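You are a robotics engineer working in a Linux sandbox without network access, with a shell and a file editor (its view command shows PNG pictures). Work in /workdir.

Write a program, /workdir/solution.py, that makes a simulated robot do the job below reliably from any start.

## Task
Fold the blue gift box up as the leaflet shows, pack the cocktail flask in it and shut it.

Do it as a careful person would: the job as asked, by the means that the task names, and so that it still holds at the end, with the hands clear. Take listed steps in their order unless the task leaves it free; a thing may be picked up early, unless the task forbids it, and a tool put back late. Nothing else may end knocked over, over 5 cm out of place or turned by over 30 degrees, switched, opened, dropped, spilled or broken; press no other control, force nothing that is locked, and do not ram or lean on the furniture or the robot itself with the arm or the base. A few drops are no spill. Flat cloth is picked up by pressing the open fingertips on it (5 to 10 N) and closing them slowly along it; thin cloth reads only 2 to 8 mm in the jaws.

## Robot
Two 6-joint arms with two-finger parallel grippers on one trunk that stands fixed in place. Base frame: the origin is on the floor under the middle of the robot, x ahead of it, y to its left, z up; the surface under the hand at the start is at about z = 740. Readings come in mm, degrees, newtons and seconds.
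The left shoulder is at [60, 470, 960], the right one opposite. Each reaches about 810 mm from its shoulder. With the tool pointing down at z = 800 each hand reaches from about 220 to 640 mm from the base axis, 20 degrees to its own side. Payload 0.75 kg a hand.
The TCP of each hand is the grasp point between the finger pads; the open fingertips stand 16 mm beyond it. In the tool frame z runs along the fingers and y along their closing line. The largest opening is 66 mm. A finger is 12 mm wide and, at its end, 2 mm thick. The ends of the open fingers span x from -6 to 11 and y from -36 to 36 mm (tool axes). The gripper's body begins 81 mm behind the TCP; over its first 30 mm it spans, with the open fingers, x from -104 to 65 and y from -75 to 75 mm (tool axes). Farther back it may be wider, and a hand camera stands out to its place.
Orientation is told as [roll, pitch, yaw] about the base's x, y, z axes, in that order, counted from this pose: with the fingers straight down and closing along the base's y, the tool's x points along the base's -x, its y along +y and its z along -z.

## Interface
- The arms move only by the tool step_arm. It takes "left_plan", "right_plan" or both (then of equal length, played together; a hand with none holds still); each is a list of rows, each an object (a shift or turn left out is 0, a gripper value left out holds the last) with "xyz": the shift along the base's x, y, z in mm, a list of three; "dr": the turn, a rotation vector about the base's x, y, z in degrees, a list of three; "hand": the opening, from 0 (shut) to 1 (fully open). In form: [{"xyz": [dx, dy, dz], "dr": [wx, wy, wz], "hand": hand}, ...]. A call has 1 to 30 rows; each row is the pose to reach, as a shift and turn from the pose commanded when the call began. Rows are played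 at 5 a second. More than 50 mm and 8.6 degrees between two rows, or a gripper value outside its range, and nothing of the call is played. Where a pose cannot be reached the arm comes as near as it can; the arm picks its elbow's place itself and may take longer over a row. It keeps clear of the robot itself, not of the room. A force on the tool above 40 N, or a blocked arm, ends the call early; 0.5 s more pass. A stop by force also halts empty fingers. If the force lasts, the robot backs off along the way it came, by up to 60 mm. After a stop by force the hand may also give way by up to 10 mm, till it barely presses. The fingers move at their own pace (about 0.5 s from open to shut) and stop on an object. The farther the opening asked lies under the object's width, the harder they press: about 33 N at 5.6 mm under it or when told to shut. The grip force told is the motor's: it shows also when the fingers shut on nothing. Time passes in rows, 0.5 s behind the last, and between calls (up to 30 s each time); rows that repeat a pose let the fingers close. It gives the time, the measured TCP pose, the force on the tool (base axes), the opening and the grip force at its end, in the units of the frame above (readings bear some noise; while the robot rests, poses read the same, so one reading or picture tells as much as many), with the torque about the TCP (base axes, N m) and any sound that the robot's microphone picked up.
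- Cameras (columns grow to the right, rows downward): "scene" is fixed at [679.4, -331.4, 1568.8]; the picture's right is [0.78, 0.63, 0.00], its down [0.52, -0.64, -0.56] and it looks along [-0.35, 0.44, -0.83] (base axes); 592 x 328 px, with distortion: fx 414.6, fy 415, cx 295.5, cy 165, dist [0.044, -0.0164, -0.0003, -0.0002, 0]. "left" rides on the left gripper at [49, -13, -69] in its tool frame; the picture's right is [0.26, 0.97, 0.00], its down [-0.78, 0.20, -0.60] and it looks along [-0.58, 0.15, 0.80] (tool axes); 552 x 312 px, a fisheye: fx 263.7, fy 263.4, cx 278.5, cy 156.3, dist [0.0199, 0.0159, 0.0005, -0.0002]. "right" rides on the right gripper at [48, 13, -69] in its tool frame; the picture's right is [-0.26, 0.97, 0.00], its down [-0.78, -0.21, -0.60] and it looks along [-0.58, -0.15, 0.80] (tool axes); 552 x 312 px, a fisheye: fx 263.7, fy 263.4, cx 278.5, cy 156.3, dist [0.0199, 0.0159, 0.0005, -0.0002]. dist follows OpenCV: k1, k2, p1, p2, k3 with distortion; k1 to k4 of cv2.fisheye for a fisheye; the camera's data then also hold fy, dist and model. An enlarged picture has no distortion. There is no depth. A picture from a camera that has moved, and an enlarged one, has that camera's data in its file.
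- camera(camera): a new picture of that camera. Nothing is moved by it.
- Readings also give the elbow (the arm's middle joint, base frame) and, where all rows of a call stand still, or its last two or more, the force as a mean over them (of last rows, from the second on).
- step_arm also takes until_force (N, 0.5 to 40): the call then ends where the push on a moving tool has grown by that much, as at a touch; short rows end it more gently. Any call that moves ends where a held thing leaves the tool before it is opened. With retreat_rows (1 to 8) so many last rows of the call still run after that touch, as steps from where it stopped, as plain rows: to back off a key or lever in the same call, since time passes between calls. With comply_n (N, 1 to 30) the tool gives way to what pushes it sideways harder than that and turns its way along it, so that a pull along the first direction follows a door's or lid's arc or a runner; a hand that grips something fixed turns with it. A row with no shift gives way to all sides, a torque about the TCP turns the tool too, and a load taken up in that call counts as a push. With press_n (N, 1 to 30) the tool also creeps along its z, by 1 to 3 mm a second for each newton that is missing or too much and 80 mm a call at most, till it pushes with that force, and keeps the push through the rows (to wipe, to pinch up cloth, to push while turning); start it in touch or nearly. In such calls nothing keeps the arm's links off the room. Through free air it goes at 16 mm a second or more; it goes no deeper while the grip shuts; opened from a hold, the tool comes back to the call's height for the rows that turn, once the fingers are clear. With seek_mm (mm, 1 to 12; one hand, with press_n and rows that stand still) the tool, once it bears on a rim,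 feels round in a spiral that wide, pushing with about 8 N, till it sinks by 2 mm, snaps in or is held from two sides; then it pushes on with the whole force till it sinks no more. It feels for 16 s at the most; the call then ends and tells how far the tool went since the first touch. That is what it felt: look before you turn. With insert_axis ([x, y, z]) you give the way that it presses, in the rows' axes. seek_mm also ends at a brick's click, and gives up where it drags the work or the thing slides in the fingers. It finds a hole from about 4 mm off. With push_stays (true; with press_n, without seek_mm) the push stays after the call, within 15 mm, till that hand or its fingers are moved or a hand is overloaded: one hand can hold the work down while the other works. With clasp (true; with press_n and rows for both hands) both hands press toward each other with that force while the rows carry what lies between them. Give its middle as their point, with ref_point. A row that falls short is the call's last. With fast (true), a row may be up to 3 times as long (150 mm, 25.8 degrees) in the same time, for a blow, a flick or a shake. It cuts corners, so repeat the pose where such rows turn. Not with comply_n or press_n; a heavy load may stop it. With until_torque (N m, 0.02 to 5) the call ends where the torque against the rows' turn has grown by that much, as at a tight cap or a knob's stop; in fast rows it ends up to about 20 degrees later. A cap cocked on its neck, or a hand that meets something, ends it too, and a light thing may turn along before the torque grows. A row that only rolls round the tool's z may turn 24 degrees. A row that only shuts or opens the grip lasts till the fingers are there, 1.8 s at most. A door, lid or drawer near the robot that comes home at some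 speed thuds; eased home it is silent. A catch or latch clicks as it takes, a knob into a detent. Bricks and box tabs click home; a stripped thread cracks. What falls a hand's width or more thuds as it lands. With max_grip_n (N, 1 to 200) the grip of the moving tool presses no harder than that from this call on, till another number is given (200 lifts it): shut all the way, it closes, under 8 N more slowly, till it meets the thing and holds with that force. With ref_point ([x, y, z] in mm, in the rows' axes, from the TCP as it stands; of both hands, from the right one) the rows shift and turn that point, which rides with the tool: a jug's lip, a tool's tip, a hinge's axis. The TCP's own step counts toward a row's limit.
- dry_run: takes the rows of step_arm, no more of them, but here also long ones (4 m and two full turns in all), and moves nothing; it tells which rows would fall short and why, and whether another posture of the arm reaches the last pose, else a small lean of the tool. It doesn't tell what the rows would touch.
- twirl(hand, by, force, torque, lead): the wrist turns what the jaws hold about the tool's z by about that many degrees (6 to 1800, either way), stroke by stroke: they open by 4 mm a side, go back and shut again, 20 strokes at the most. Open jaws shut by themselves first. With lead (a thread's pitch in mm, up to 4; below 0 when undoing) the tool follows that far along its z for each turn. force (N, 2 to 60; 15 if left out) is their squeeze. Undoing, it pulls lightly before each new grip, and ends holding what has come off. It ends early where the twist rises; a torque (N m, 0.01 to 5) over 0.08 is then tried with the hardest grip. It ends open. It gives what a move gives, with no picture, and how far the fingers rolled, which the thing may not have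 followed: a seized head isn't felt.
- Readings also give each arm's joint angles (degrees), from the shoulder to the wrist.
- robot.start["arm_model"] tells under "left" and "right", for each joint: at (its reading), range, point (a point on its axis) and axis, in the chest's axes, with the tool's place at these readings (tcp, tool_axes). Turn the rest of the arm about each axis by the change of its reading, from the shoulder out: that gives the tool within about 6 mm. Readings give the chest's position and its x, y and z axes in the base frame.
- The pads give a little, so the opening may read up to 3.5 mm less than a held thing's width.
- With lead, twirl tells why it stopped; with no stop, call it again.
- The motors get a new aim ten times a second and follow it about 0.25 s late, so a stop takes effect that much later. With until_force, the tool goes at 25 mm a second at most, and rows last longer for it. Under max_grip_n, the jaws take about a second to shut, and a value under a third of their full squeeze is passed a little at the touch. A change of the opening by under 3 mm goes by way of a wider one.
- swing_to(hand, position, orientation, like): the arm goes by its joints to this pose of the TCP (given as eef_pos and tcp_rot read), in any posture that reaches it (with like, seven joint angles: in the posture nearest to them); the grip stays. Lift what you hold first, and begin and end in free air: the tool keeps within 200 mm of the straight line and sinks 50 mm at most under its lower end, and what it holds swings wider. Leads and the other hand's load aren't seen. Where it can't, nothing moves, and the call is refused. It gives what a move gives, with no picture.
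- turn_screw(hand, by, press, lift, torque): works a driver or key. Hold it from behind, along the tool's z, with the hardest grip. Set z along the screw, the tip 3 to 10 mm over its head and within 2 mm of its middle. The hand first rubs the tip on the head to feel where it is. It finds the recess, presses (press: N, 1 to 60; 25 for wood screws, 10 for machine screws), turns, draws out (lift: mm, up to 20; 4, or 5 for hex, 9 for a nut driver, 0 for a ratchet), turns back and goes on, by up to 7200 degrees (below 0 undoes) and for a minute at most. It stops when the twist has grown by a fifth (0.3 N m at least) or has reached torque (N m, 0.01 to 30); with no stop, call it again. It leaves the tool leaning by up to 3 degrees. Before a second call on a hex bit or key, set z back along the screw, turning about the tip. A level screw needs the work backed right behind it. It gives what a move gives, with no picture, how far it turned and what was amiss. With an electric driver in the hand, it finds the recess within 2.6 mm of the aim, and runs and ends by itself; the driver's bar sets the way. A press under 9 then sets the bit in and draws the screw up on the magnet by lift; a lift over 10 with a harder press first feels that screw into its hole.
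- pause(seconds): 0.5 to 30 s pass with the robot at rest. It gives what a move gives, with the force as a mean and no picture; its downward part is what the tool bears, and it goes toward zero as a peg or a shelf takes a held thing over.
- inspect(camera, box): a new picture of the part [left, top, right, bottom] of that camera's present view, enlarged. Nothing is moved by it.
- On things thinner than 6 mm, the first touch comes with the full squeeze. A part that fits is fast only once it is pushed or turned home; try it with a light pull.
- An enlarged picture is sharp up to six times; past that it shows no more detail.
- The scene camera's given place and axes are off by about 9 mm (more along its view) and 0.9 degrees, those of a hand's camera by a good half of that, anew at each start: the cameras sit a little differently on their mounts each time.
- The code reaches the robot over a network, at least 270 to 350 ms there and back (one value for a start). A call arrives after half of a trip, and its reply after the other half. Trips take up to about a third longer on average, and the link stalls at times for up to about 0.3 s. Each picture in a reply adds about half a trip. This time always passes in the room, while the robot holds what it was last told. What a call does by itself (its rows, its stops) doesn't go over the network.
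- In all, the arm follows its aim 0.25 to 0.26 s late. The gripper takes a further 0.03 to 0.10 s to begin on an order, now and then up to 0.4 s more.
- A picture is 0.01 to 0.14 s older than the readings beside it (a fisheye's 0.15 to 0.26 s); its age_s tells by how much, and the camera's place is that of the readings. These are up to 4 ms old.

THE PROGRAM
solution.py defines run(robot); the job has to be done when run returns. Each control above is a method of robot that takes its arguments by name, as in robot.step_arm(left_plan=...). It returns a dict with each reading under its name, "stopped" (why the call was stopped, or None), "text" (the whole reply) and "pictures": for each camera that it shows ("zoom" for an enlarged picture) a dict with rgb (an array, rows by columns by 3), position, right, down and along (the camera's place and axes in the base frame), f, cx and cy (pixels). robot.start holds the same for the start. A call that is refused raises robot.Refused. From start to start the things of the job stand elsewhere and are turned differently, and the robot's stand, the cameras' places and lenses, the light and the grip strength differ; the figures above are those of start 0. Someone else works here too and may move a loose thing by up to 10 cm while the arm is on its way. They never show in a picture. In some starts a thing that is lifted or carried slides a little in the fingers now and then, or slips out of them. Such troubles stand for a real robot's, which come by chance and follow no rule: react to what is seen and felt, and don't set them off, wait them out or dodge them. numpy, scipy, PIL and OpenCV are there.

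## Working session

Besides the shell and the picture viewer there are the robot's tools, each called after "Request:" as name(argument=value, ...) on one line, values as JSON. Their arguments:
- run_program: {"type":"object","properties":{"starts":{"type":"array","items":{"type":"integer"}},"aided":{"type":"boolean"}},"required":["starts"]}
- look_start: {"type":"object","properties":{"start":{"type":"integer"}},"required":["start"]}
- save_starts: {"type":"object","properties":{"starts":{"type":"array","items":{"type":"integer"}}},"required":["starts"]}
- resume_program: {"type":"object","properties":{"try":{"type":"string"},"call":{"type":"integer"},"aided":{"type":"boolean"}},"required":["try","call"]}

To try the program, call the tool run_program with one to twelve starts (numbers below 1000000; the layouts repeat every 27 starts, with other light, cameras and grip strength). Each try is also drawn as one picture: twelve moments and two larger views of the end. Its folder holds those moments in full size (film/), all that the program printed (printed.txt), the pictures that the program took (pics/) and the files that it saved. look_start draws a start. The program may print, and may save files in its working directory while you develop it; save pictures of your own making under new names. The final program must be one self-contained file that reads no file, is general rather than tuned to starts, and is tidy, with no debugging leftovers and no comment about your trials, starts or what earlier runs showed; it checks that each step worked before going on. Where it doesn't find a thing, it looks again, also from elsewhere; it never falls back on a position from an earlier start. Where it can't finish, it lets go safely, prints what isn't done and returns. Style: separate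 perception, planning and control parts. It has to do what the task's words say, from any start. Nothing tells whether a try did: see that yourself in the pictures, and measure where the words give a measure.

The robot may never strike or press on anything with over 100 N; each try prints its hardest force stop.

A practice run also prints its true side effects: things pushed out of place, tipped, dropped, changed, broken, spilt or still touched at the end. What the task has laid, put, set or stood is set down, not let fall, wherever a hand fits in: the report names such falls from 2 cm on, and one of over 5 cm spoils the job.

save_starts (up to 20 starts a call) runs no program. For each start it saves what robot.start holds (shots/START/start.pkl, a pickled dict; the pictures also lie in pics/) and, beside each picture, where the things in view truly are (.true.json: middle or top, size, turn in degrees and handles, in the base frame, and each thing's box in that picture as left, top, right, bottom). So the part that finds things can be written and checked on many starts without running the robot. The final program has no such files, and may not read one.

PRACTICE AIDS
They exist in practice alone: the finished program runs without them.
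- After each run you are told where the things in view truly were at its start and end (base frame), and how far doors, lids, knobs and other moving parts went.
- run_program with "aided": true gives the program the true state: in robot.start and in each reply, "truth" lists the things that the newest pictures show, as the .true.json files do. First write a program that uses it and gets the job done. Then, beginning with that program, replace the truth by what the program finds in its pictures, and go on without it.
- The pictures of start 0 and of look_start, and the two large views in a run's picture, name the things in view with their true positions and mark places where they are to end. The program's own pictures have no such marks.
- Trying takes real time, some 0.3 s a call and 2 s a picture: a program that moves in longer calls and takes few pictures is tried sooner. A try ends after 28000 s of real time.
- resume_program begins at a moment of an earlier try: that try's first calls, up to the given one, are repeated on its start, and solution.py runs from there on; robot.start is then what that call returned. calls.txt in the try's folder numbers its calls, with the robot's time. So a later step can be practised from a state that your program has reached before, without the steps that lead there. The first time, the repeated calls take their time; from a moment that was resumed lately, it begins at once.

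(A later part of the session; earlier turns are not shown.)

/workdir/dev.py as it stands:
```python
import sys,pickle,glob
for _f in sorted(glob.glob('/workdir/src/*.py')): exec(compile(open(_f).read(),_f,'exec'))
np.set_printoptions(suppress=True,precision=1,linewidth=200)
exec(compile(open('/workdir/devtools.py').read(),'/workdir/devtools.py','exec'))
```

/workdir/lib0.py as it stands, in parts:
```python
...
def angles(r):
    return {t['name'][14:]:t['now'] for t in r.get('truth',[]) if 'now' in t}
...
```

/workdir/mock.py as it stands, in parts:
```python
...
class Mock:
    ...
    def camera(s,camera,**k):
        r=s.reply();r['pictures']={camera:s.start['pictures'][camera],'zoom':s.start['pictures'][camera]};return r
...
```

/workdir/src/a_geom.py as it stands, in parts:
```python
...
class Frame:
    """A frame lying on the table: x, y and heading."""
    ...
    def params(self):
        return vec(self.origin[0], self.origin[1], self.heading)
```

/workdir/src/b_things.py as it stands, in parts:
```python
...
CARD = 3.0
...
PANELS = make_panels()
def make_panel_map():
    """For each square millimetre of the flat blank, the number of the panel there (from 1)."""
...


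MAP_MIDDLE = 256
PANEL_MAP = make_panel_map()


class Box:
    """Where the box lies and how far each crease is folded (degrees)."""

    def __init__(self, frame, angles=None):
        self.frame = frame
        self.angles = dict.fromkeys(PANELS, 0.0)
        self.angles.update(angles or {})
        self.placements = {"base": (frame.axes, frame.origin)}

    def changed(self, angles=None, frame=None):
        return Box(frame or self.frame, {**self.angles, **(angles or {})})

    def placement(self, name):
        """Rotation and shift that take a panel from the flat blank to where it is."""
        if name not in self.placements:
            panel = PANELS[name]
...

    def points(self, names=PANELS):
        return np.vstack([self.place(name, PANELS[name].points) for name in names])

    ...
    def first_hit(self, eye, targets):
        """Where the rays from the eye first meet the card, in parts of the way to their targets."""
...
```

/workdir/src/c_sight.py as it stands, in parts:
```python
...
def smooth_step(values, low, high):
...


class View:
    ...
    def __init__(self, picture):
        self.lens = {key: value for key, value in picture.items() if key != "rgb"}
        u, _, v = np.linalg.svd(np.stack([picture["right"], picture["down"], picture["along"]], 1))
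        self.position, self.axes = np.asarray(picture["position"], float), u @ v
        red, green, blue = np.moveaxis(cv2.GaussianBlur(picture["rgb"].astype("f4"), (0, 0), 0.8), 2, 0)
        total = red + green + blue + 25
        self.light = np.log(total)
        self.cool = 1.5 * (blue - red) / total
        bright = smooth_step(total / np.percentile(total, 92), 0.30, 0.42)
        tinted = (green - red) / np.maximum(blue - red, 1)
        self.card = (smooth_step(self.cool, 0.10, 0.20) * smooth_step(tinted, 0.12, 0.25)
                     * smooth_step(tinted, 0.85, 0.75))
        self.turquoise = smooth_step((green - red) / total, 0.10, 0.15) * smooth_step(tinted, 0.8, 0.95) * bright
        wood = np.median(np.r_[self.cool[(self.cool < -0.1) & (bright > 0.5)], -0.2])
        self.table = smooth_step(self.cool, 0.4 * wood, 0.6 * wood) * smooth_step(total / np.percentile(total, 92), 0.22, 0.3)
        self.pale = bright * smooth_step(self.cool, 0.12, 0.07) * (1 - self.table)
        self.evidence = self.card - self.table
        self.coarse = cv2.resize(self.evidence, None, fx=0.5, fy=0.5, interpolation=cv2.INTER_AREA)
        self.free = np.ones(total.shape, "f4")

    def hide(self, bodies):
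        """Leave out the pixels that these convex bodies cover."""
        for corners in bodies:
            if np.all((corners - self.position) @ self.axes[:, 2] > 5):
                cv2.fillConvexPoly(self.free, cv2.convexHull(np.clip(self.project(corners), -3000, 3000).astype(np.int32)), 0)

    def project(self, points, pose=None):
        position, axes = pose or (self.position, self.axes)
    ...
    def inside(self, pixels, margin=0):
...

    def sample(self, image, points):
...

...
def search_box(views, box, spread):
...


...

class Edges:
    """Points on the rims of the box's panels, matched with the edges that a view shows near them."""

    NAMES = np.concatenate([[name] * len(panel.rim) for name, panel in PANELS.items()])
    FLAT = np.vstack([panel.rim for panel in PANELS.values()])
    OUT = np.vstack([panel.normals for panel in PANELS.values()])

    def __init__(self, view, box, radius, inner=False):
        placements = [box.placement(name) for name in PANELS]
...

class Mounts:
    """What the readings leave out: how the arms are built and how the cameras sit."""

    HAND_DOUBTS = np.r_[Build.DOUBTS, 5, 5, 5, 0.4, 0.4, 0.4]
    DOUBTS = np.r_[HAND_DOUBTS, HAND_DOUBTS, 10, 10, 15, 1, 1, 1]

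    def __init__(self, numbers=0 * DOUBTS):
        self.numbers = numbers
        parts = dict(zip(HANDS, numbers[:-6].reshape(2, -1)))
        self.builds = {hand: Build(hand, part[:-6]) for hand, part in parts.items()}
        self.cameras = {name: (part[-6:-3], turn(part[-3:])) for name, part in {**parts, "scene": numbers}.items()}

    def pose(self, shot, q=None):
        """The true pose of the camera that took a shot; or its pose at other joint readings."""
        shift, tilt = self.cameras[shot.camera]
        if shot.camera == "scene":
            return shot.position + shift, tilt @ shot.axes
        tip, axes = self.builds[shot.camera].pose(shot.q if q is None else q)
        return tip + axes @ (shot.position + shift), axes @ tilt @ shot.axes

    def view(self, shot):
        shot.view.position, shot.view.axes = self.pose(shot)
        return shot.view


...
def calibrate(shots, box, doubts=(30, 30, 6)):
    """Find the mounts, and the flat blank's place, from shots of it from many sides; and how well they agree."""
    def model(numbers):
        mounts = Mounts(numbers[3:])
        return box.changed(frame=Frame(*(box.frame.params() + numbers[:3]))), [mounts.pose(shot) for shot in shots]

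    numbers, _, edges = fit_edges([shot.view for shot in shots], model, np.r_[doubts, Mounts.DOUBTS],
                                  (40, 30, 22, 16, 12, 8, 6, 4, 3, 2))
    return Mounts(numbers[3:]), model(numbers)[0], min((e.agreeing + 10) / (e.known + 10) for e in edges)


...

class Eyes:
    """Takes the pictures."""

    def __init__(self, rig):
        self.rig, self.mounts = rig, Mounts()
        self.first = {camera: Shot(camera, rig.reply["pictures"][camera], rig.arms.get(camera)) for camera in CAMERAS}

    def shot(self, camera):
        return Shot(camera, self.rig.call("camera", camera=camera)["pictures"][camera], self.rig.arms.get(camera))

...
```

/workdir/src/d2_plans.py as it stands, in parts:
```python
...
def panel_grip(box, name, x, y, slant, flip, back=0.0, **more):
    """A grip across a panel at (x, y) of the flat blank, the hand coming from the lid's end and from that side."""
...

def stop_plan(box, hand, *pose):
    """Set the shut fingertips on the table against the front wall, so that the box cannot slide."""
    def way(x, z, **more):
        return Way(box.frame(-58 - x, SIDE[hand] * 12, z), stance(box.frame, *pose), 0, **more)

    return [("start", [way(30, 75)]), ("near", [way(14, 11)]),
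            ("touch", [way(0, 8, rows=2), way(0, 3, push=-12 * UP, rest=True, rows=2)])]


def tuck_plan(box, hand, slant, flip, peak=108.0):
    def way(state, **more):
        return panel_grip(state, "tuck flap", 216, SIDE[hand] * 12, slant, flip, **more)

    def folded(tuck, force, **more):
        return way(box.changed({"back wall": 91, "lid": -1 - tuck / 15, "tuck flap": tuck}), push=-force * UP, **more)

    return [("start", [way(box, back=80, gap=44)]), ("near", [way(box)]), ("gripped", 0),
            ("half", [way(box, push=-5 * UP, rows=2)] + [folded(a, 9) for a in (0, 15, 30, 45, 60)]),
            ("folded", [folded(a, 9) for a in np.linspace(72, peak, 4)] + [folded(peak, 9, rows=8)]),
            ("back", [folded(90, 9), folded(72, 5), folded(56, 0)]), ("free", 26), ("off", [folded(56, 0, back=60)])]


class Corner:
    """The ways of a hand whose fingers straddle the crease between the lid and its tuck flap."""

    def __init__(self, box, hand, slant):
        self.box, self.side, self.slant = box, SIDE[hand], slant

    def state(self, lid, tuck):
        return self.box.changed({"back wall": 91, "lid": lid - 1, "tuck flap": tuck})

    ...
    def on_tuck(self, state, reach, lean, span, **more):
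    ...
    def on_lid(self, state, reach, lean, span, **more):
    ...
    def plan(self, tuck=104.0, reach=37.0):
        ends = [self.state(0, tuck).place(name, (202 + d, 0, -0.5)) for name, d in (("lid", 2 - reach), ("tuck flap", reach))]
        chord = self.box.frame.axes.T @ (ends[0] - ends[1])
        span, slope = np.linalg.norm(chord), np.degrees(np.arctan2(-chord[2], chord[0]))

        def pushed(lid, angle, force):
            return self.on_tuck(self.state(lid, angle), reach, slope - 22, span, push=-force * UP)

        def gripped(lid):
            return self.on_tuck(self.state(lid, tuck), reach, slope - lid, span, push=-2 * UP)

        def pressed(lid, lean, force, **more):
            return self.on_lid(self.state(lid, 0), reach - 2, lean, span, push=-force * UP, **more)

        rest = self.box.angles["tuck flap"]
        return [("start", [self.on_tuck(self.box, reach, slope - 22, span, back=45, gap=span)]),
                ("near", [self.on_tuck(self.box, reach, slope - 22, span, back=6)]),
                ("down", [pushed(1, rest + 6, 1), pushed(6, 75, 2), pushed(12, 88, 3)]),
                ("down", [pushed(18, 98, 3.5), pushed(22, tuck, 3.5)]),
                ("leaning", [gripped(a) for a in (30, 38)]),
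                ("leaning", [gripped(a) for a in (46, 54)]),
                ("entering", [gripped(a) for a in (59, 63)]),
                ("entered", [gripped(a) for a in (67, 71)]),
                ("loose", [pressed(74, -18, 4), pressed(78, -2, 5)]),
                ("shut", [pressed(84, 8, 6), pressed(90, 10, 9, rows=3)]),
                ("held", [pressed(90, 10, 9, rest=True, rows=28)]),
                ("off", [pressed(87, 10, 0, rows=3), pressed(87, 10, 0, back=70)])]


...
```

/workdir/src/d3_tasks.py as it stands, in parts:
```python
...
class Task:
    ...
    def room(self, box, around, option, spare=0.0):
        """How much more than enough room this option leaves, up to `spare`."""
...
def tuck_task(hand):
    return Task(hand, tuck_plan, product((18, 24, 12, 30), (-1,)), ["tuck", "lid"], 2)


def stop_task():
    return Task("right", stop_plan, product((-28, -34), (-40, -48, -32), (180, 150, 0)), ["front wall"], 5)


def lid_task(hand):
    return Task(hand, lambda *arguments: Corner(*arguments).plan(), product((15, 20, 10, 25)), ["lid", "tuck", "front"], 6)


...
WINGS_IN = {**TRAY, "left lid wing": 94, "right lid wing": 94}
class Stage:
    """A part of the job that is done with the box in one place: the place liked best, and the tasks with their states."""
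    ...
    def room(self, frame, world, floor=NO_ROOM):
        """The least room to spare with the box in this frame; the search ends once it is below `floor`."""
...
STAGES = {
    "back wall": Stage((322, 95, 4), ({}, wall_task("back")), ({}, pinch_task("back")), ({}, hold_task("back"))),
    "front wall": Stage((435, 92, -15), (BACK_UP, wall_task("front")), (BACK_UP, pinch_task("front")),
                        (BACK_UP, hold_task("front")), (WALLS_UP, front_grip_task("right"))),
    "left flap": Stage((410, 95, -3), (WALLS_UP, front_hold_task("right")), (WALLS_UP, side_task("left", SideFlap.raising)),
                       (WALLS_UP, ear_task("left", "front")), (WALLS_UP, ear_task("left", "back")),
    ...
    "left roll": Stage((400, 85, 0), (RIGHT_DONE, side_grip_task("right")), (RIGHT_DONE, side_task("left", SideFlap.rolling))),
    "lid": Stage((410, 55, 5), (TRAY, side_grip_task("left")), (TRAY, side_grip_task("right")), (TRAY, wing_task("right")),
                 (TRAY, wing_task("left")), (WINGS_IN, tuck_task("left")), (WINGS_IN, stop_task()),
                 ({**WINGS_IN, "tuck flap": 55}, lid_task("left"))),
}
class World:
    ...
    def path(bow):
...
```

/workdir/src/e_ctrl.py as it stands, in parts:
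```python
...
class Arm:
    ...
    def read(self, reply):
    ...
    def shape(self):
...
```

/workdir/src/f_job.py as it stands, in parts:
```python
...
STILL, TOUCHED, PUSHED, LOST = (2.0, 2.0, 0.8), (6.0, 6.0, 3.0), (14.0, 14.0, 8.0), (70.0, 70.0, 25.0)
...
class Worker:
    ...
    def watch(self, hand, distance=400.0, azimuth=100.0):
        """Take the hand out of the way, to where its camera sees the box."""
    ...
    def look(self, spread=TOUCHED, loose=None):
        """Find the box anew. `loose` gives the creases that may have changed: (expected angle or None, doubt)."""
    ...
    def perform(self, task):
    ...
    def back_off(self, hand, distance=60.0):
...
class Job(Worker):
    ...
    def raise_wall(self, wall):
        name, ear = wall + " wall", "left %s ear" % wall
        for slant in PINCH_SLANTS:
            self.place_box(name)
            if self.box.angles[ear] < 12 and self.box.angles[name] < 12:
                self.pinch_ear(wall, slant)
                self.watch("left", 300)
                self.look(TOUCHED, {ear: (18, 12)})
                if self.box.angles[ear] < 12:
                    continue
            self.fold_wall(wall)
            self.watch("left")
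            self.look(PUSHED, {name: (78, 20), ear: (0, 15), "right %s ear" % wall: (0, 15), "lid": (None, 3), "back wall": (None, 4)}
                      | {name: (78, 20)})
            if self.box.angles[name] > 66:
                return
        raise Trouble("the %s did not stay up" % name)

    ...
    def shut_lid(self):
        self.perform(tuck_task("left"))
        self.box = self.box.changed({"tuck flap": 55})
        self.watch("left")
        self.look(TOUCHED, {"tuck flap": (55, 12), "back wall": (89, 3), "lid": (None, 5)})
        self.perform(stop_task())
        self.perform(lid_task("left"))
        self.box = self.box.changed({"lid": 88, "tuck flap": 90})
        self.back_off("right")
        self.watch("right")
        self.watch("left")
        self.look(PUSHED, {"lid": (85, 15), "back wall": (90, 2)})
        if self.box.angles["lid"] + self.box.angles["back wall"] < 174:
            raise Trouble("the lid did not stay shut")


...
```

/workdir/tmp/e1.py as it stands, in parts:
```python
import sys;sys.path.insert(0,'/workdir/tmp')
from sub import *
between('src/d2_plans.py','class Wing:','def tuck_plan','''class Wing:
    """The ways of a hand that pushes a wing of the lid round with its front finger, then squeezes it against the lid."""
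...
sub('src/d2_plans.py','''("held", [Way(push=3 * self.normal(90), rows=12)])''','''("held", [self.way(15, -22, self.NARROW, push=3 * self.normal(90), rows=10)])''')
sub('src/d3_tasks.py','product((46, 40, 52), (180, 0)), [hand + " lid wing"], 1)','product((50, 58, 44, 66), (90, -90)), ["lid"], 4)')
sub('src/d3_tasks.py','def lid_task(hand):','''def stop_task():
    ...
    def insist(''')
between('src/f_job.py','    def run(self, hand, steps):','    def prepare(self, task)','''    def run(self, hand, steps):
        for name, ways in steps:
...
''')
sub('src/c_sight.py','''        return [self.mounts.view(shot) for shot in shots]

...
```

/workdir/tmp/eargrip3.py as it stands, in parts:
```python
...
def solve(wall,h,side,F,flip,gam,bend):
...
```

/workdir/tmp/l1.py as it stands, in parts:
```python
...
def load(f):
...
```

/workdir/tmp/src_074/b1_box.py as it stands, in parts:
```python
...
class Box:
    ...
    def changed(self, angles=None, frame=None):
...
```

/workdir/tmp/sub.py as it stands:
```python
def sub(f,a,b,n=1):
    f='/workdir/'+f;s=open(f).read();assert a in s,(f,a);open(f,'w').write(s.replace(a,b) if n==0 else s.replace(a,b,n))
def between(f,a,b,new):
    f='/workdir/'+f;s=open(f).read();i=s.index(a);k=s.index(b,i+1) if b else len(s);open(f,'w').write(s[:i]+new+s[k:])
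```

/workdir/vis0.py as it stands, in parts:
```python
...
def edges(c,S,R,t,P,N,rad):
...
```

```bash
cd /workdir && cat > tmp/e2.py <<'EOF'
import sys;sys.path.insert(0,'/workdir/tmp')
from sub import *
between('src/d2_plans.py','def stop_plan','class Corner','''def tuck_plan(box, hand, slant, flip, peak=108.0):
    """Fold the tuck flap, then bend the lid's crease by it; pushing down keeps the box from sliding."""
    def way(state, **more):
        return panel_grip(state, "tuck flap", 216, SIDE[hand] * 12, slant, flip, **more)

    def bent(lid, tuck, force, **more):
        return way(box.changed({"back wall": 91, "lid": lid, "tuck flap": tuck}), push=-force * UP, **more)

    def folded(tuck, **more):
        return bent(-1 - tuck / 15, tuck, 9, **more)

    return [("start", [way(box, back=80, gap=44)]), ("near", [way(box)]), ("gripped", 0),
            ("half", [way(box, push=-5 * UP, rows=2)] + [folded(a) for a in (0, 15, 30, 45, 60)]),
            ("folded", [folded(a) for a in np.linspace(72, peak, 4)] + [folded(peak, rows=8)]),
            ("back", [folded(90), folded(72), bent(2, 56, 10)]),
            ("bent", [bent(12, 48, 10), bent(22, 42, 9), bent(32, 37, 7), bent(32, 37, 7, rows=3)]),
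            ("eased", [bent(22, 46, 3), bent(12, 54, 0)]), ("free", 26), ("off", [bent(12, 54, 0, back=50)])]


''')
between('src/d3_tasks.py','def stop_task','def lid_task','')
sub('src/d3_tasks.py',' (WINGS_IN, stop_task()),\n                 ','\n                 ')
sub('src/d3_tasks.py','"tuck flap": 55}','"lid": 13, "tuck flap": 53}')
sub('src/d3_tasks.py','product((18, 24, 12, 30), (-1,))','product((24, 30, 18, 36), (-1,))')
sub('src/d3_tasks.py','product((15, 20, 10, 25))','product((20, 24, 16, 28))')
sub('src/f_job.py','''        self.perform(stop_task())
''','')
sub('src/f_job.py','''        self.back_off("right")
        self.watch("right")
        self.watch("left")
        self.look(PUSHED, {"lid"''','''        self.watch("left")
        self.look(PUSHED, {"lid"''')
sub('src/f_job.py','''{"tuck flap": 55})
        self.watch("left")
        self.look(TOUCHED, {"tuck flap": (55, 12), "back wall": (89, 3), "lid": (None, 5)})''','''{"lid": 13, "tuck flap": 53})
        self.watch("left")
        self.look(PUSHED, {"tuck flap": (53, 10), "back wall": (89, 3), "lid": (13, 8)})''')
between('src/d2_plans.py','        def pushed(lid, angle, force):','                ("entering"','''        now, rest = self.box.angles["lid"] + 1, self.box.angles["tuck flap"]
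        formed = max(now + 10, 22)

        def pushed(part, angle, force):
            return self.on_tuck(self.state(now + part * (formed - now), angle), reach, slope - formed, span, push=-force * UP)

        def gripped(lid):
            return self.on_tuck(self.state(lid, tuck), reach, slope - lid, span, push=-2 * UP)

        def pressed(lid, lean, force, **more):
            return self.on_lid(self.state(lid, 0), reach - 2, lean, span, push=-force * UP, **more)

        leaning = [gripped(a) for a in np.linspace(formed, 54, 5)[1:]]
        return [("start", [self.on_tuck(self.box, reach, slope - formed, span, back=45, gap=span)]),
                ("near", [self.on_tuck(self.box, reach, slope - formed, span, back=6)]),
                ("down", [pushed(0.05, rest + 6, 1), pushed(0.27, 75, 2), pushed(0.55, 88, 2.5)]),
                ("down", [pushed(0.82, 98, 2.5), pushed(1, tuck, 2.5)]),
                ("leaning", leaning[:2]), ("leaning", leaning[2:]),
''')
EOF
python3 tmp/e2.py && cat > tmp/w1.py <<'EOF'
exec(open('/workdir/dev.py').read())
far=np.array([[2000,0,0.]])
for F in (Frame(410,55,5),Frame(430,55,5),Frame(440,55,0),Frame(430,70,10),Frame(430,40,10),Frame(450,55,10)):
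    print(F.params())
    for a,t in STAGES['lid'].work: print('   ',[(o[0],round(t.room(Box(F,a),far,o,20))) for o in t.options])
EOF
python3 tmp/w1.py
```

```text
[410.  55.   5.]
    [(-25, 3), (-25, -3), (-31, -1), (-31, -22), (-19, -3), (-19, 7)]
    [(-25, 3), (-25, 3), (-31, -1), (-31, -7), (-19, -3), (-19, 7)]
    [(50, 9), (50, 9), (58, 12), (58, 12), (44, 7), (44, 7), (66, 10), (66, 10)]
    [(50, 9), (50, 9), (58, 14), (58, 14), (44, 7), (44, 7), (66, 19), (66, 19)]
    [(24, -9), (30, -9), (18, -8), (36, -101)]
    [(20, 6), (24, 0), (16, 12), (28, -105)]
[430.  55.   5.]
    [(-25, 3), (-25, 3), (-31, -1), (-31, -2), (-19, -3), (-19, 7)]
    [(-25, 3), (-25, 3), (-31, -1), (-31, -1), (-19, -3), (-19, 7)]
    [(50, 9), (50, 9), (58, 8), (58, 8), (44, 7), (44, 7), (66, 6), (66, 6)]
    [(50, 9), (50, 9), (58, 14), (58, 14), (44, 7), (44, 7), (66, 19), (66, 19)]
    [(24, -1), (30, -1), (18, -1), (36, -101)]
    [(20, 5), (24, -1), (16, 11), (28, -105)]
[440.  55.   0.]
    [(-25, 3), (-25, 3), (-31, -1), (-31, -1), (-19, -3), (-19, 7)]
    [(-25, 3), (-25, 3), (-31, -1), (-31, -1), (-19, -3), (-19, 7)]
    [(50, 9), (50, 9), (58, 12), (58, 12), (44, 7), (44, 7), (66, 10), (66, 10)]
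    [(50, 9), (50, 9), (58, 14), (58, 14), (44, 7), (44, 7), (66, 16), (66, 16)]
    [(24, 1), (30, -101), (18, 0), (36, -101)]
    [(20, 1), (24, -5), (16, -105), (28, -105)]
[430.  70.  10.]
    [(-25, 3), (-25, 3), (-31, -1), (-31, -9), (-19, -3), (-19, 7)]
    [(-25, 3), (-25, 3), (-31, -1), (-31, -1), (-19, -3), (-19, 7)]
    [(50, -3), (50, -3), (58, -3), (58, -3), (44, -103), (44, -103), (66, -103), (66, -103)]
    [(50, 9), (50, 9), (58, 14), (58, 14), (44, 7), (44, 7), (66, 19), (66, 19)]
    [(24, -4), (30, -4), (18, -4), (36, -101)]
    [(20, 8), (24, 2), (16, 14), (28, -4)]
[430.  40.  10.]
    [(-25, 3), (-25, 3), (-31, -1), (-31, -9), (-19, -3), (-19, 7)]
    [(-25, 3), (-25, 3), (-31, -1), (-31, -1), (-19, -3), (-19, 7)]
    [(50, 3), (50, 3), (58, 2), (58, 2), (44, 3), (44, 3), (66, 0), (66, 0)]
    [(50, 9), (50, 9), (58, 14), (58, 14), (44, 7), (44, 7), (66, 19), (66, 19)]
    [(24, -4), (30, -4), (18, -4), (36, -101)]
    [(20, 11), (24, 5), (16, 12), (28, -1)]
[450.  55.  10.]
    [(-25, 3), (-25, 3), (-31, -1), (-31, -1), (-19, -3), (-19, 7)]
    [(-25, 3), (-25, 3), (-31, -1), (-31, -1), (-19, -3), (-19, 7)]
    [(50, -103), (50, -103), (58, -103), (58, -103), (44, -103), (44, -103), (66, -103), (66, -103)]
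    [(50, 9), (50, 9), (58, 14), (58, 14), (44, 7), (44, 7), (66, 19), (66, 19)]
    [(24, 1), (30, 1), (18, 0), (36, -101)]
    [(20, 9), (24, 3), (16, 6), (28, -2)]
```

```bash
cd /workdir && python3 - <<'EOF'
import sys;sys.path.insert(0,'/workdir/tmp')
from sub import *
sub('src/d3_tasks.py','"lid": Stage((410, 55, 5)','"lid": Stage((435, 55, 3)')
sub('src/d3_tasks.py','product((20, 24, 16, 28))','product((18, 22, 14, 26))')
sub('src/d2_plans.py','bent(22, 42, 9), bent(32, 37, 7), bent(32, 37, 7, rows=3)','bent(22, 41, 9), bent(32, 35, 7), bent(32, 35, 7, rows=3)')
EOF
export OMP_NUM_THREADS=1; (timeout 500 python3 mock.py 9 2>&1 | tail -3; tail -5 /tmp/mock_start9/log.txt|cut -c1-200; grep -h "room\|places" /tmp/mock_start9/log.txt | cut -c1-150 | tail -12) & (timeout 500 python3 mock.py 10 2>&1 | tail -3;  tail -5 /tmp/mock_start10/log.txt | cut -c1-200); wait
```

```text
shut_lid DONE 13 s real
MOCK 9: 340 calls 778 s
336 loose l [-38.   4.  61.] e[-2.5  4.2 -8.3] 1.2 F[0. 0. 0.] g47.5 
337 shut l [-40.   8.  46.] e[ -2.7   8.3 -14.8] 2.2 F[0. 0. 0.] g47.5 
338 held l [-40.   8.  46.] e[ -2.7   8.3 -14.8] 2.2 F[0. 0. 0.] g47.5 
339 off l [-25.  22. 129.] e[-0.1  0.1 -0.1] 0.0 F[0. 0. 0.] g47.5 
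END DONE
173 ('front', (10, 39, -153)) room 5  
180 ('back', (-9, 47, -166)) room -4  
187 (-15, -20, 180) room 5  
200 (-10, -24, 180) room 1  
206 (40, 1) room 5  
227 (-10, -24, 180) room 1  
262 (-19, 0) room 5  
269 (50, 90) room 5  
288 (-25, 180) room 3  
295 (50, 90) room 5  
314 (24, -1) room 1  
326 (18,) room 5  
shut_lid DONE 17 s real
MOCK 10: 362 calls 834 s
358 loose l [-38.   4.  61.] e[-2.5  4.2 -8.3] 1.2 F[0. 0. 0.] g47.5 
359 shut l [-40.   8.  46.] e[ -2.7   8.3 -14.8] 2.2 F[0. 0. 0.] g47.5 
360 held l [-40.   8.  46.] e[ -2.7   8.3 -14.8] 2.2 F[0. 0. 0.] g47.5 
361 off l [-25.  22. 129.] e[-0.1  0.1 -0.1] 0.0 F[0. 0. 0.] g47.5 
END DONE
```

```bash
cd /workdir; cat tmp/l1.py tmp/l2.py; ls runs/074_start*/look_*.pkl | cut -d/ -f2 | uniq -c; python3 tmp/l1.py 074_start9 | cut -c1-150
```

```text
exec(open('/workdir/tmp/c7.py').read().split("if __name__")[0])
def load(f):
    d=pickle.load(open(f,'rb'));m2=os.path.dirname(f)+'/mounts2.pkl';m=Mounts(pickle.load(open(m2,'rb')) if os.path.exists(m2) else d['mounts'])
    d['views']=[m.view(unraw(s)) for s in d['shots']];[v.hide(Shape(h,*a).hulls(s['camera']==h)) for v,s in zip(d['views'],d['shots']) for h,a in d['arms'].items()];d['T']=unpack(d['true']);d['G']=unpack(d['guess']);return d
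def stage(f):
    n=int(f[-7:-4]);return [os.path.basename(c)[7:-4] for c in sorted(glob.glob(os.path.dirname(f)+'/ck_*')) if int(os.path.basename(c)[3:6])<n][-1]
if __name__=='__main__':
  for run in sys.argv[1:]:
    for f in sorted(glob.glob('/workdir/runs/%s/look_*.pkl'%run)):
        d=load(f)
        if not d['doubts']: continue
        b,sd=locate_box(d['views'],d['G'],d['spread'],d['doubts']);e=b.frame.params()-d['T'].frame.params()
        bad={abbr(k):'%+.0f(%.0f)'%(b.angles[k]-d['T'].angles[k],s) for k,s in zip(d['doubts'],sd[3:]) if abs(b.angles[k]-d['T'].angles[k])>3.5}
        print(run[-2:],f[-7:-4],stage(f)[:14],''.join(s['camera'][0] for s in d['shots']),e,'%.2f'%agreement(d['views'],b),*[k+v for k,v in bad.items()])
exec(open('/workdir/tmp/l1.py').read().rsplit("if __name__",1)[0])
def crop(v,T,boxes,size=(520,330)):
    px=v.project(T.points());px=px[v.inside(px,-30)]
    if len(px)<5: px=np.array([[0,0],v.card.shape[::-1]])
    lo,hi=px.min(0)-12,px.max(0)+12;k=min(size[0]/(hi-lo)[0],size[1]/(hi-lo)[1],4);c=(lo+hi)/2;M=np.array([[k,0,size[0]/2-k*c[0]],[0,k,size[1]/2-k*c[1]]])
    img=cv2.warpAffine((v.rgb+(1-v.free[...,None])*(0,25,0)).clip(0,255).astype('u1'),M,size,flags=cv2.INTER_CUBIC);img=(255*(img/255)**.7).astype('u1')
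    for b,col in boxes:
        P=np.vstack([b.place(n,p.rim) for n,p in PANELS.items()]);vis=b.first_hit(v.position,P)>1-5/np.linalg.norm(P-v.position,axis=1)
        for p in v.project(P[vis])*k+M[:,2]: cv2.circle(img,(int(p[0]*8),int(p[1]*8)),6,col,-1,cv2.LINE_AA,3)
    return img
if __name__=='__main__':
    rows=[]
    for a in sys.argv[1:]:
        d=load('/workdir/runs/%s/look_%s.pkl'%tuple(a.split(':')));b=locate_box(d['views'],d['G'],d['spread'],d['doubts'])[0]
        ims=[crop(v,d['T'],[(d['T'],(255,255,0)),(b,(255,0,0))]) for v in d['views']];rows.append(np.hstack(ims+[0*ims[0]]*(3-len(ims))))
    cv2.imwrite('/workdir/tmp/m.png',np.vstack(rows)[:,:,::-1])
     46 074_start0
     28 074_start10
     14 074_start14
     33 074_start16
     32 074_start25
     17 074_start4
     14 074_start5
     42 074_start9
t9 080 raise_wall_bac slr [ 0.3 -0.  -0. ] 0.97
t9 103 raise_wall_bac slr [ 0.2 -0.2  0. ] 0.98 rbe+4(1)
t9 120 raise_wall_fro slr [ 0.1 -0.1  0.1] 0.95
t9 137 raise_wall_fro slr [ 0.3  0.3 -0.1] 0.95
t9 157 raise_wall_fro slr [ 0.4  0.8 -0.3] 0.93
t9 185 raise_wall_fro slr [ 0.2  0.1 -0.1] 0.92 fw+4(0)
t9 199 prepare_side_l slr [0.5 0.1 0. ] 0.93
t9 209 prepare_side_l slr [ 0.6 -0.1 -0.1] 0.90 lfe-33(2)
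t9 219 prepare_side_l slr [ 0.3 -0.2  0. ] 0.87 lbe+7(3)
t9 238 raise_flap_lef slr [12.5 -0.9 -0.1] 0.55 low-28(3) lwt+21(7) liw+13(6) bw+7(0)
t9 248 raise_flap_lef slr [ 0.9 -0.2 -0.4] 0.92
t9 265 prepare_side_r slr [ 1.5 -0.4 -0.4] 0.73 rbe+4(1)
t9 275 prepare_side_r slr [ 2.6 -0.5 -0.6] 0.75
t9 285 prepare_side_r slr [ 1.7 -1.  -0.4] 0.74
t9 304 raise_flap_rig slr [ 9.7 -3.4  0.5] 0.70 row+5(1) rwt-20(5) bw+6(0)
t9 336 lock_sides slr [ 0.3 -0.9  0.4] 0.90
t9 342 lock_sides slr [-1.7  0.1  0. ] 0.95
t9 364 lock_sides slr [ 3.6  0.3 -1. ] 0.96
t9 374 lock_sides slr [ 3.9 -0.2 -0.4] 0.98 bw+4(1)
t9 417 fold_wings slr [ 3.3 -0.1 -0.6] 0.92
t9 433 fold_wings slr [ 1.2  0.5 -1.3] 0.77
t9 453 fold_wings slr [ 3.7 -0.1  0.8] 0.88
t9 469 fold_wings slr [ 1.1 -0.2  0.3] 0.81 llw+6(1)
t9 492 shut_lid slr [ 3.  -0.4  0.1] 0.94 bw+7(1) l-7(1)
t9 515 shut_lid slr [ 1.5 -0.5 -0.3] 0.88 l+76(1) bw+4(0)
```

```bash
cd /workdir && python3 tmp/l2.py 074_start9:209 074_start9:238 074_start9:374 074_start9:469
```

```text
(no output)
```

View /workdir/tmp/m.png

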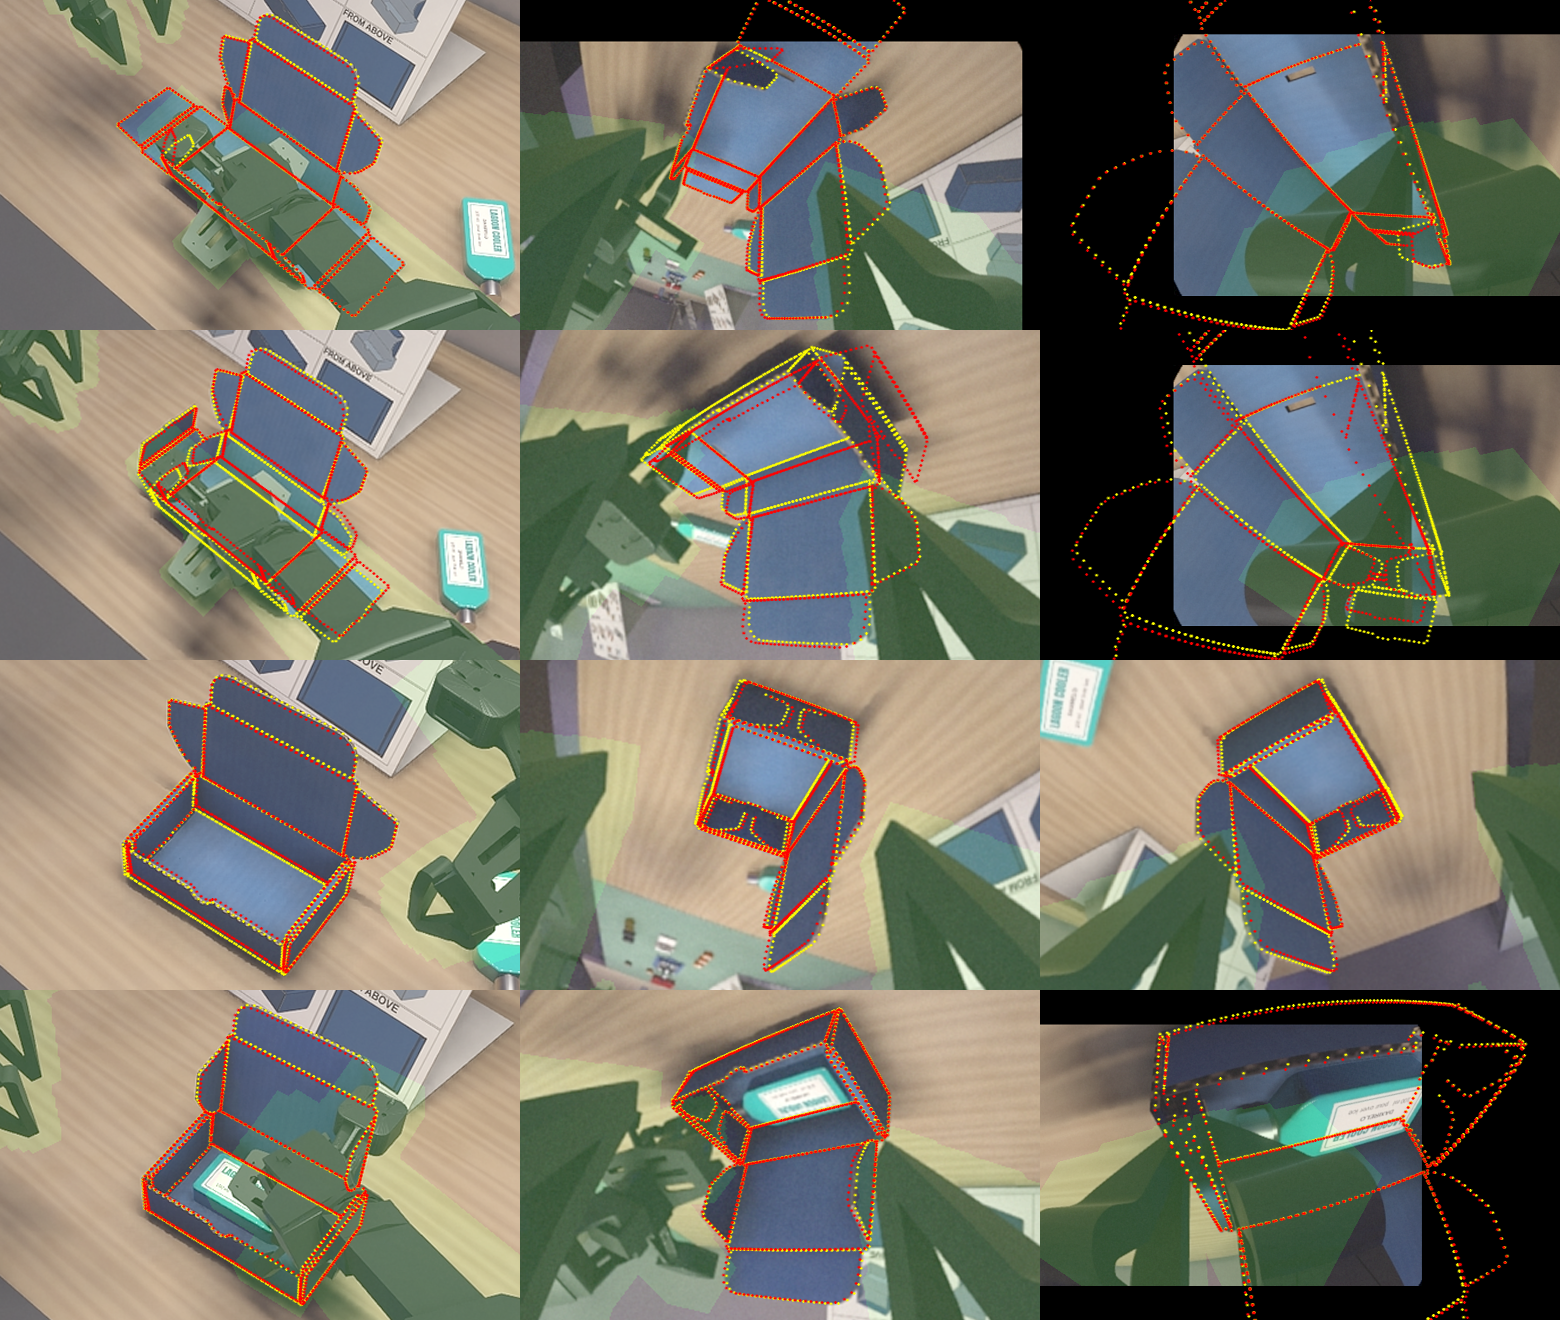

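```bash
cd /workdir && cp -r src tmp/src_075pre && cat tmp/c7.py && cat > tmp/e3.py <<'EOF'
import sys;sys.path.insert(0,'/workdir/tmp')
from sub import *
sub('src/b_things.py','''PANEL_MAP = make_panel_map()
''','''PANEL_MAP = make_panel_map()


def make_rims():
    """Points on cut edges and creases: place, outward direction, the panel's number and that across the crease."""
    names, rims = list(PANELS), []
    for number, panel in enumerate(PANELS.values()):
        for point, normal in zip(panel.rim, panel.normals):
            x, y = np.round(point[:2] + 1.5 * normal[:2]).astype(int) + MAP_MIDDLE
            if panel.parent and abs((point - panel.hinge) @ panel.outward) < 0.1:
                rims.append((point, normal, number, names.index(panel.parent)))
            elif PANEL_MAP[y, x] in (0, number + 1):
                rims.append((point, normal, number, number))
    return [np.array(column) for column in zip(*rims)]


RIM_POINTS, RIM_NORMALS, RIM_PANELS, RIM_PARTNERS = make_rims()
''')
sub('src/b_things.py','''    def points(self, names=PANELS):''','''    def placements_of(self, numbers):
        axes, origins = zip(*map(self.placement, PANELS))
        return np.array(axes)[numbers], np.array(origins)[numbers]

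    def points(self, names=PANELS):''')
sub('src/c_sight.py','''        self.free = np.ones(total.shape, "f4")
''','''        other = np.maximum.reduce([self.table, self.pale, self.turquoise])
        self.layers = np.dstack([self.light, 2.5 * self.cool, 1 - other, np.ones_like(other)]).astype("f4")
        self.free = np.ones(total.shape, "f4")
''')
sub('src/c_sight.py','''astype(np.int32)), 0)
''','''astype(np.int32)), 0)
        self.layers[..., 3] = self.free
''')
between('src/c_sight.py','class Edges:','class Mounts:','''def dots(a, b):
    return np.einsum("ni,ni->n", a, b)


def units(vectors):
    return vectors / (np.linalg.norm(vectors, axis=1, keepdims=True) + 1e-9)


class Edges:
    """Points on the box's visible edges and creases, and the edges that a view shows across each, within a radius."""

    STEP = 0.5

    def __init__(self, view, box, radius):
        self.view, self.panel, self.flat = view, RIM_PANELS, RIM_POINTS
        axes, crease = box.placements_of(RIM_PANELS)[0], RIM_PANELS != RIM_PARTNERS
        rays, out = units(self.points(box) - view.position), np.einsum("nij,nj->ni", axes, RIM_NORMALS)
        tangent = np.cross(axes[:, :, 2], out)
        across = units(np.cross(rays, tangent))
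        across *= np.sign(dots(across, out))[:, None]
        own, other = axes[:, :, 2], box.placements_of(RIM_PARTNERS)[0][:, :, 2]
        facing, bend = -dots(rays, own), np.degrees(np.arccos(np.clip(dots(own, other), -1, 1)))
        rounded = facing * dots(rays, other) > 0
        hollow = np.where(dots(other, out) * facing < 0, 1, 1)
        lift = np.where(rounded[:, None], across, np.sign(facing)[:, None] * units(own + other))
        self.flat = RIM_POINTS + CARD / 2 * np.einsum("nij,ni->nj", axes, lift)
        points = self.points(box)
        far, pixels = np.linalg.norm(points - view.position, axis=1), view.project(points)
        scale, along = far / view.lens["f"], view.project(points + tangent) - pixels
        normal = units(along[:, ::-1] * (1, -1))
        normal *= np.sign(dots(view.project(points + across) - pixels, normal))[:, None]
        first, beside = box.first_hit(view.position, np.vstack([points, points + 3.5 * across])).reshape(2, -1)
        outline = np.isinf(beside)
        weight = (np.where(outline, 1.0, 0.6) * np.where(crease & ~rounded, smooth_step(bend, 20, 50), 1)
                  * np.where(crease, 1, smooth_step(np.abs(facing), 0.03, 0.15)) * view.sample(view.free, points)
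                  * smooth_step(np.linalg.norm(along, axis=1) * scale, 0.15, 0.6) * np.minimum(1.2 / scale, 1))
        seen = (weight > 0.05) & (first > 1 - 0.5 / far) & view.inside(pixels, 4)
        self.panel, self.flat, self.pixels, self.normal = self.panel[seen], self.flat[seen], pixels[seen], normal[seen]
        self.scale, self.weight, self.outline = scale[seen], weight[seen], outline[seen]
        self.kind = (crease * (1 + rounded))[seen]
        self.offsets, self.strengths = self.find_edges(along[seen], (crease & ~rounded)[seen], radius)

    def find_edges(self, along, within, radius, count=5):
        """For each point the clearest edges: millimetres outward, and clearness (0 to 1)."""
        if not len(along):
            return np.zeros((2, 0, count))
        reach = np.clip(radius / np.median(self.scale), 3, 45)
        steps = np.arange(-reach - 4, reach + 4.1, self.STEP)
        at = self.pixels[:, None] + steps[:, None] * self.normal[:, None]
        layers = sum(cv2.remap(self.view.layers, (at + side * along[:, None]).astype("f4"), None, cv2.INTER_LINEAR,
                               borderMode=cv2.BORDER_REPLICATE) for side in (-1.7, 0, 1.7)) / 3
        sharp, broad = (layers[:, 8 + k:layers.shape[1] - 8 + k, :2] - layers[:, 8 - k:-8 - k, :2] for k in (3, 7))
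        contrast = np.linalg.norm(sharp, axis=2)
        inner, outer = layers[:, 1:-15], layers[:, 15:-1]
        strength = (smooth_step(contrast - 0.33 * np.linalg.norm(broad, axis=2), P.c0, P.c1)
                    * inner[..., 2] * inner[..., 3] * outer[..., 3] * np.where(within[:, None], outer[..., 2], 1))
        warmer = smooth_step(-broad[..., 1], 0, P.warm)
        strength *= np.where(self.outline[:, None], P.base + (1 - P.base) * warmer, 1)
        contrast = np.where(self.outline[:, None], np.hypot(P.lum * sharp[..., 0], sharp[..., 1]), contrast)
        before, middle, after = contrast[:, :-2], contrast[:, 1:-1], contrast[:, 2:]
        strength = strength[:, 1:-1] * (middle > before) * (middle >= after)
        offsets = steps[9:-9] + self.STEP * np.clip(0.5 * (after - before) / np.maximum(2 * middle - before - after, 1e-6), -1, 1)
        best = np.argsort(0.2 * np.abs(offsets) / reach * (strength > 0) - strength, axis=1)[:, :count]
        return np.take_along_axis(offsets, best, 1) * self.scale[:, None], np.take_along_axis(strength, best, 1)

    def points(self, box):
        axes, origins = box.placements_of(self.panel)
        return np.einsum("nij,nj->ni", axes, self.flat) + origins

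    def shifts(self, box, pose=None):
        """By how many millimetres the points move outward for another box, or another pose of the camera."""
        return dots(self.view.project(self.points(box), pose) - self.pixels, self.normal) * self.scale


class P:
    c0, c1, warm, base, lum, temper, miss = 0.02, 0.14, 0.25, 0.4, 0.3, 0.4, 0.35


class Match:
    """The edges of several views together."""

    def __init__(self, views, box, radius):
        self.edges = [Edges(view, box, radius) for view in views]
        self.offsets, self.strengths, self.weight, self.outline = (
            np.concatenate([getattr(edges, name) for edges in self.edges]) for name in ("offsets", "strengths", "weight", "outline"))

    def shifts(self, box, poses):
        return np.concatenate([edges.shifts(box, pose) for edges, pose in zip(self.edges, poses)])

    def fits(self, shifts, width):
        """How well each point, shifted so far, lies on each of its edges."""
        return self.strengths / (1 + ((self.offsets - shifts[..., None]) / width) ** 2) ** 2

    def support(self, width):
        return float(self.weight @ (self.fits(np.zeros(1), width).max(1) - P.miss))

    def agreement(self):
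        """The share of the outline that lies on edges."""
        weight = self.weight * self.outline
        return float(weight @ smooth_step(self.fits(np.zeros(1), 5.0).max(1), 0.1, 0.5) / (weight.sum() + 3))

    def search(self, slopes, numbers, doubts, radius):
        """The change of the numbers that lays the points best on edges, by random trials."""
        rng, steps = np.random.default_rng(0), np.arange(-radius, radius + 0.1, 0.5)
        rows, changes = np.arange(len(slopes)), np.zeros((1, len(numbers)))
        size = np.minimum(doubts, 0.5 * radius / (np.abs(slopes).max(0, initial=0) + 1e-6))
        for part in (1.0, 0.7, 0.5, 0.35, 0.25, 0.15):
            table = self.fits(steps[:, None], 2.5 + 0.25 * part * radius).max(2).T * self.weight[:, None]
            trials = rng.normal(size=(600, len(numbers))) * (rng.random((600, len(numbers))) < 0.6)
            changes = np.vstack([changes, changes[rng.integers(len(changes), size=600)] + part * size * trials])
            index = np.clip(2 * (changes @ slopes.T + radius) + 0.5, 0, len(steps) - 1).astype(int)
            scores = P.temper * table[rows, index].sum(1) - 0.5 * (((numbers + changes) / doubts) ** 2).sum(1)
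            changes = changes[np.argsort(-scores)[:int(4 + 30 * part)]]
        return changes[0]

    def refine(self, slopes, numbers, doubts, change, widths):
        """The nearest best change of the numbers, by least squares."""
        rows = np.arange(len(slopes))
        for width in widths:
            fits = self.fits(slopes @ change, width)
            best = fits.argmax(1)
            weights = self.weight * fits[rows, best] * 4 * P.temper / width ** 2
            normal = slopes.T @ (weights[:, None] * slopes) + np.diag(doubts ** -2.0)
            change = np.linalg.solve(normal, slopes.T @ (weights * self.offsets[rows, best]) - numbers / doubts ** 2)
        return change


def fit_edges(views, model, doubts, radii, search=0):
    """Fit the numbers of model(numbers) -> (box, camera poses) to the edges; they are about 0, give or take `doubts`."""
    numbers, steps = np.zeros(len(doubts)), np.diag(np.minimum(doubts, 1.0) * 0.05)
    for turn_number, radius in enumerate(radii):
        box, poses = model(numbers)
        for view, pose in zip(views, poses):
            view.position, view.axes = pose
        match = Match(views, box, radius)
        slopes = np.stack([match.shifts(*model(numbers + step)) / step.sum() for step in steps], 1)
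        if turn_number < search:
            numbers = numbers + match.refine(slopes, numbers, doubts, match.search(slopes, numbers, doubts, radius), (3.5, 3, 3))
        else:
            numbers = numbers + match.refine(slopes, numbers, doubts, 0 * numbers, 1.2 + radius * vec(0.9, 0.6, 0.45, 0.35, 0.3, 0.3))
    return numbers, match


''')
between('src/c_sight.py','    numbers, _, edges = fit_edges([shot','class Eyes:','''    numbers, match = fit_edges([shot.view for shot in shots], model, np.r_[doubts, Mounts.DOUBTS],
                               (40, 30, 22, 16, 12, 8, 6, 4, 3, 2))
    return Mounts(numbers[3:]), model(numbers)[0], min(agreement([shot.view], model(numbers)[0]) for shot in shots)


def agreement(views, box):
    return Match(views, box, 5).agreement()


def locate_box(views, box, spread, loose):
    """The box as the views show it. It is known to `spread` (mm, mm, degrees), and its creases to `loose` (degrees)."""
    if spread[0] > 12:
        box = search_box(views, box, 2 * vec(*spread))
    poses = [(view.position, view.axes) for view in views]

    def model(numbers):
        return box.changed({name: box.angles[name] + turned for name, turned in zip(loose, numbers[3:])},
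                           Frame(*(box.frame.params() + numbers[:3]))), poses

    numbers, match = fit_edges(views, model, np.r_[spread, list(loose.values())], (22, 14, 8, 4, 3), search=3)
    return model(numbers)[0], match


''')
EOF
python3 tmp/e3.py && cat > tmp/l4.py <<'EOF'
exec(open('/workdir/tmp/l1.py').read().rsplit("if __name__",1)[0])
from collections import defaultdict
S=defaultdict(list)
for f in sorted(glob.glob('/workdir/runs/074_start*/look_*.pkl'))[::2]:
    d=load(f)
    if d['tilt']>1: continue
    flat=d['T'].angles['back wall']<10
    for v,s in zip(d['views'],d['shots']):
        e=Edges(v,d['T'],6)
        if not len(e.weight): continue
        fit=e.strengths/(1+(e.offsets/4)**2)**2;b=fit.argmax(1);r=np.arange(len(b))
        for k,o,off,st in zip(e.kind,e.outline,e.offsets[r,b],e.strengths[r,b]): S[flat,s['camera']=='scene',int(k),bool(o)].append((off,st))
for k in sorted(S):
    a=np.array(S[k]);g=a[a[:,1]>.3]
    if len(g)>20: print('flat %d scene %d kind %d outline %d'%k,len(a),'strength %.2f found %.2f'%(a[:,1].mean(),len(g)/len(a)),np.percentile(g[:,0],(10,25,50,75,90)))
EOF
export OMP_NUM_THREADS=1; time python3 tmp/l4.py
```

```text
exec(open('/workdir/dev.py').read())
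def draw(v,box,col=(255,0,0),img=None,k=1):
    img=cv2.resize(v.rgb,None,fx=k,fy=k) if img is None else img
    for n,p in PANELS.items(): cv2.polylines(img,[np.round((v.project(box.place(n,p.ring))+.5)*k-.5).astype(np.int32)],True,col,1)
    return img
if __name__=='__main__':
  for run in sys.argv[1:]:
    d=pickle.load(open('/workdir/runs/%s/cal.pkl'%run,'rb'));T=unpack(d['true']);shots=[unraw(s) for s in d['shots']];s=run
    pts=Box(Frame(0,0,0)).points()[::5]-TABLE_Z*UP
    for vs in [[x.view] for x in shots[:3]]+[[x.view for x in shots[:3]]]:
        f,sc=search_frames([(v,v.evidence,pts) for v in vs],vec(350,100,0),vec(200,250,180));s+=' | %s%.2f'%(diff(Box(f),T),sc)
    print(s)
  cv2.imwrite('/workdir/tmp/m.png',np.hstack([cv2.resize(draw(x.view,T),(552,312)) for x in shots[:3]])[:,:,::-1])
flat 0 scene 0 kind 0 outline 0 8099 strength 0.85 found 0.90 [-2.7 -1.5 -0.4  0.6  1.7]
flat 0 scene 0 kind 0 outline 1 17174 strength 0.93 found 0.95 [-1.7 -0.9 -0.1  0.8  1.6]
flat 0 scene 0 kind 1 outline 0 6364 strength 0.78 found 0.83 [-0.9 -0.5 -0.   0.5  1.1]
flat 0 scene 0 kind 1 outline 1 602 strength 0.14 found 0.24 [-1.9 -0.8 -0.5  1.5  2.7]
flat 0 scene 0 kind 2 outline 0 511 strength 0.77 found 0.88 [-1.3 -0.4 -0.1  0.3  0.5]
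flat 0 scene 0 kind 2 outline 1 3047 strength 0.86 found 0.92 [-2.8 -2.1 -1.4 -0.6  0.1]
flat 0 scene 1 kind 0 outline 0 4807 strength 0.82 found 0.90 [-1.6 -1.1 -0.3  0.5  1.5]
flat 0 scene 1 kind 0 outline 1 9635 strength 0.89 found 0.91 [-1.2 -0.6  0.   1.2  2.1]
flat 0 scene 1 kind 1 outline 0 2539 strength 0.67 found 0.74 [-1.  -0.4  0.2  0.5  1. ]
flat 0 scene 1 kind 1 outline 1 112 strength 0.48 found 0.62 [-4.  -3.  -1.3  0.5  2.6]
flat 0 scene 1 kind 2 outline 0 360 strength 0.66 found 0.82 [-1.2 -0.8 -0.6 -0.3  0.2]
flat 0 scene 1 kind 2 outline 1 2398 strength 0.79 found 0.86 [-1.3 -1.  -0.6 -0.2  0.1]
flat 1 scene 0 kind 0 outline 0 4531 strength 0.83 found 0.95 [-3.3 -2.6 -1.7 -0.6  2.6]
flat 1 scene 0 kind 0 outline 1 12795 strength 0.97 found 0.98 [-1.1 -0.6  0.   0.7  1.2]
flat 1 scene 1 kind 0 outline 0 2406 strength 0.95 found 0.97 [-1.6 -1.2 -0.7 -0.1  0.8]
flat 1 scene 1 kind 0 outline 1 7985 strength 0.98 found 0.99 [-0.5 -0.1  0.6  1.6  2.2]
real	0m8.747s
user	0m8.481s
sys	0m0.132s
```

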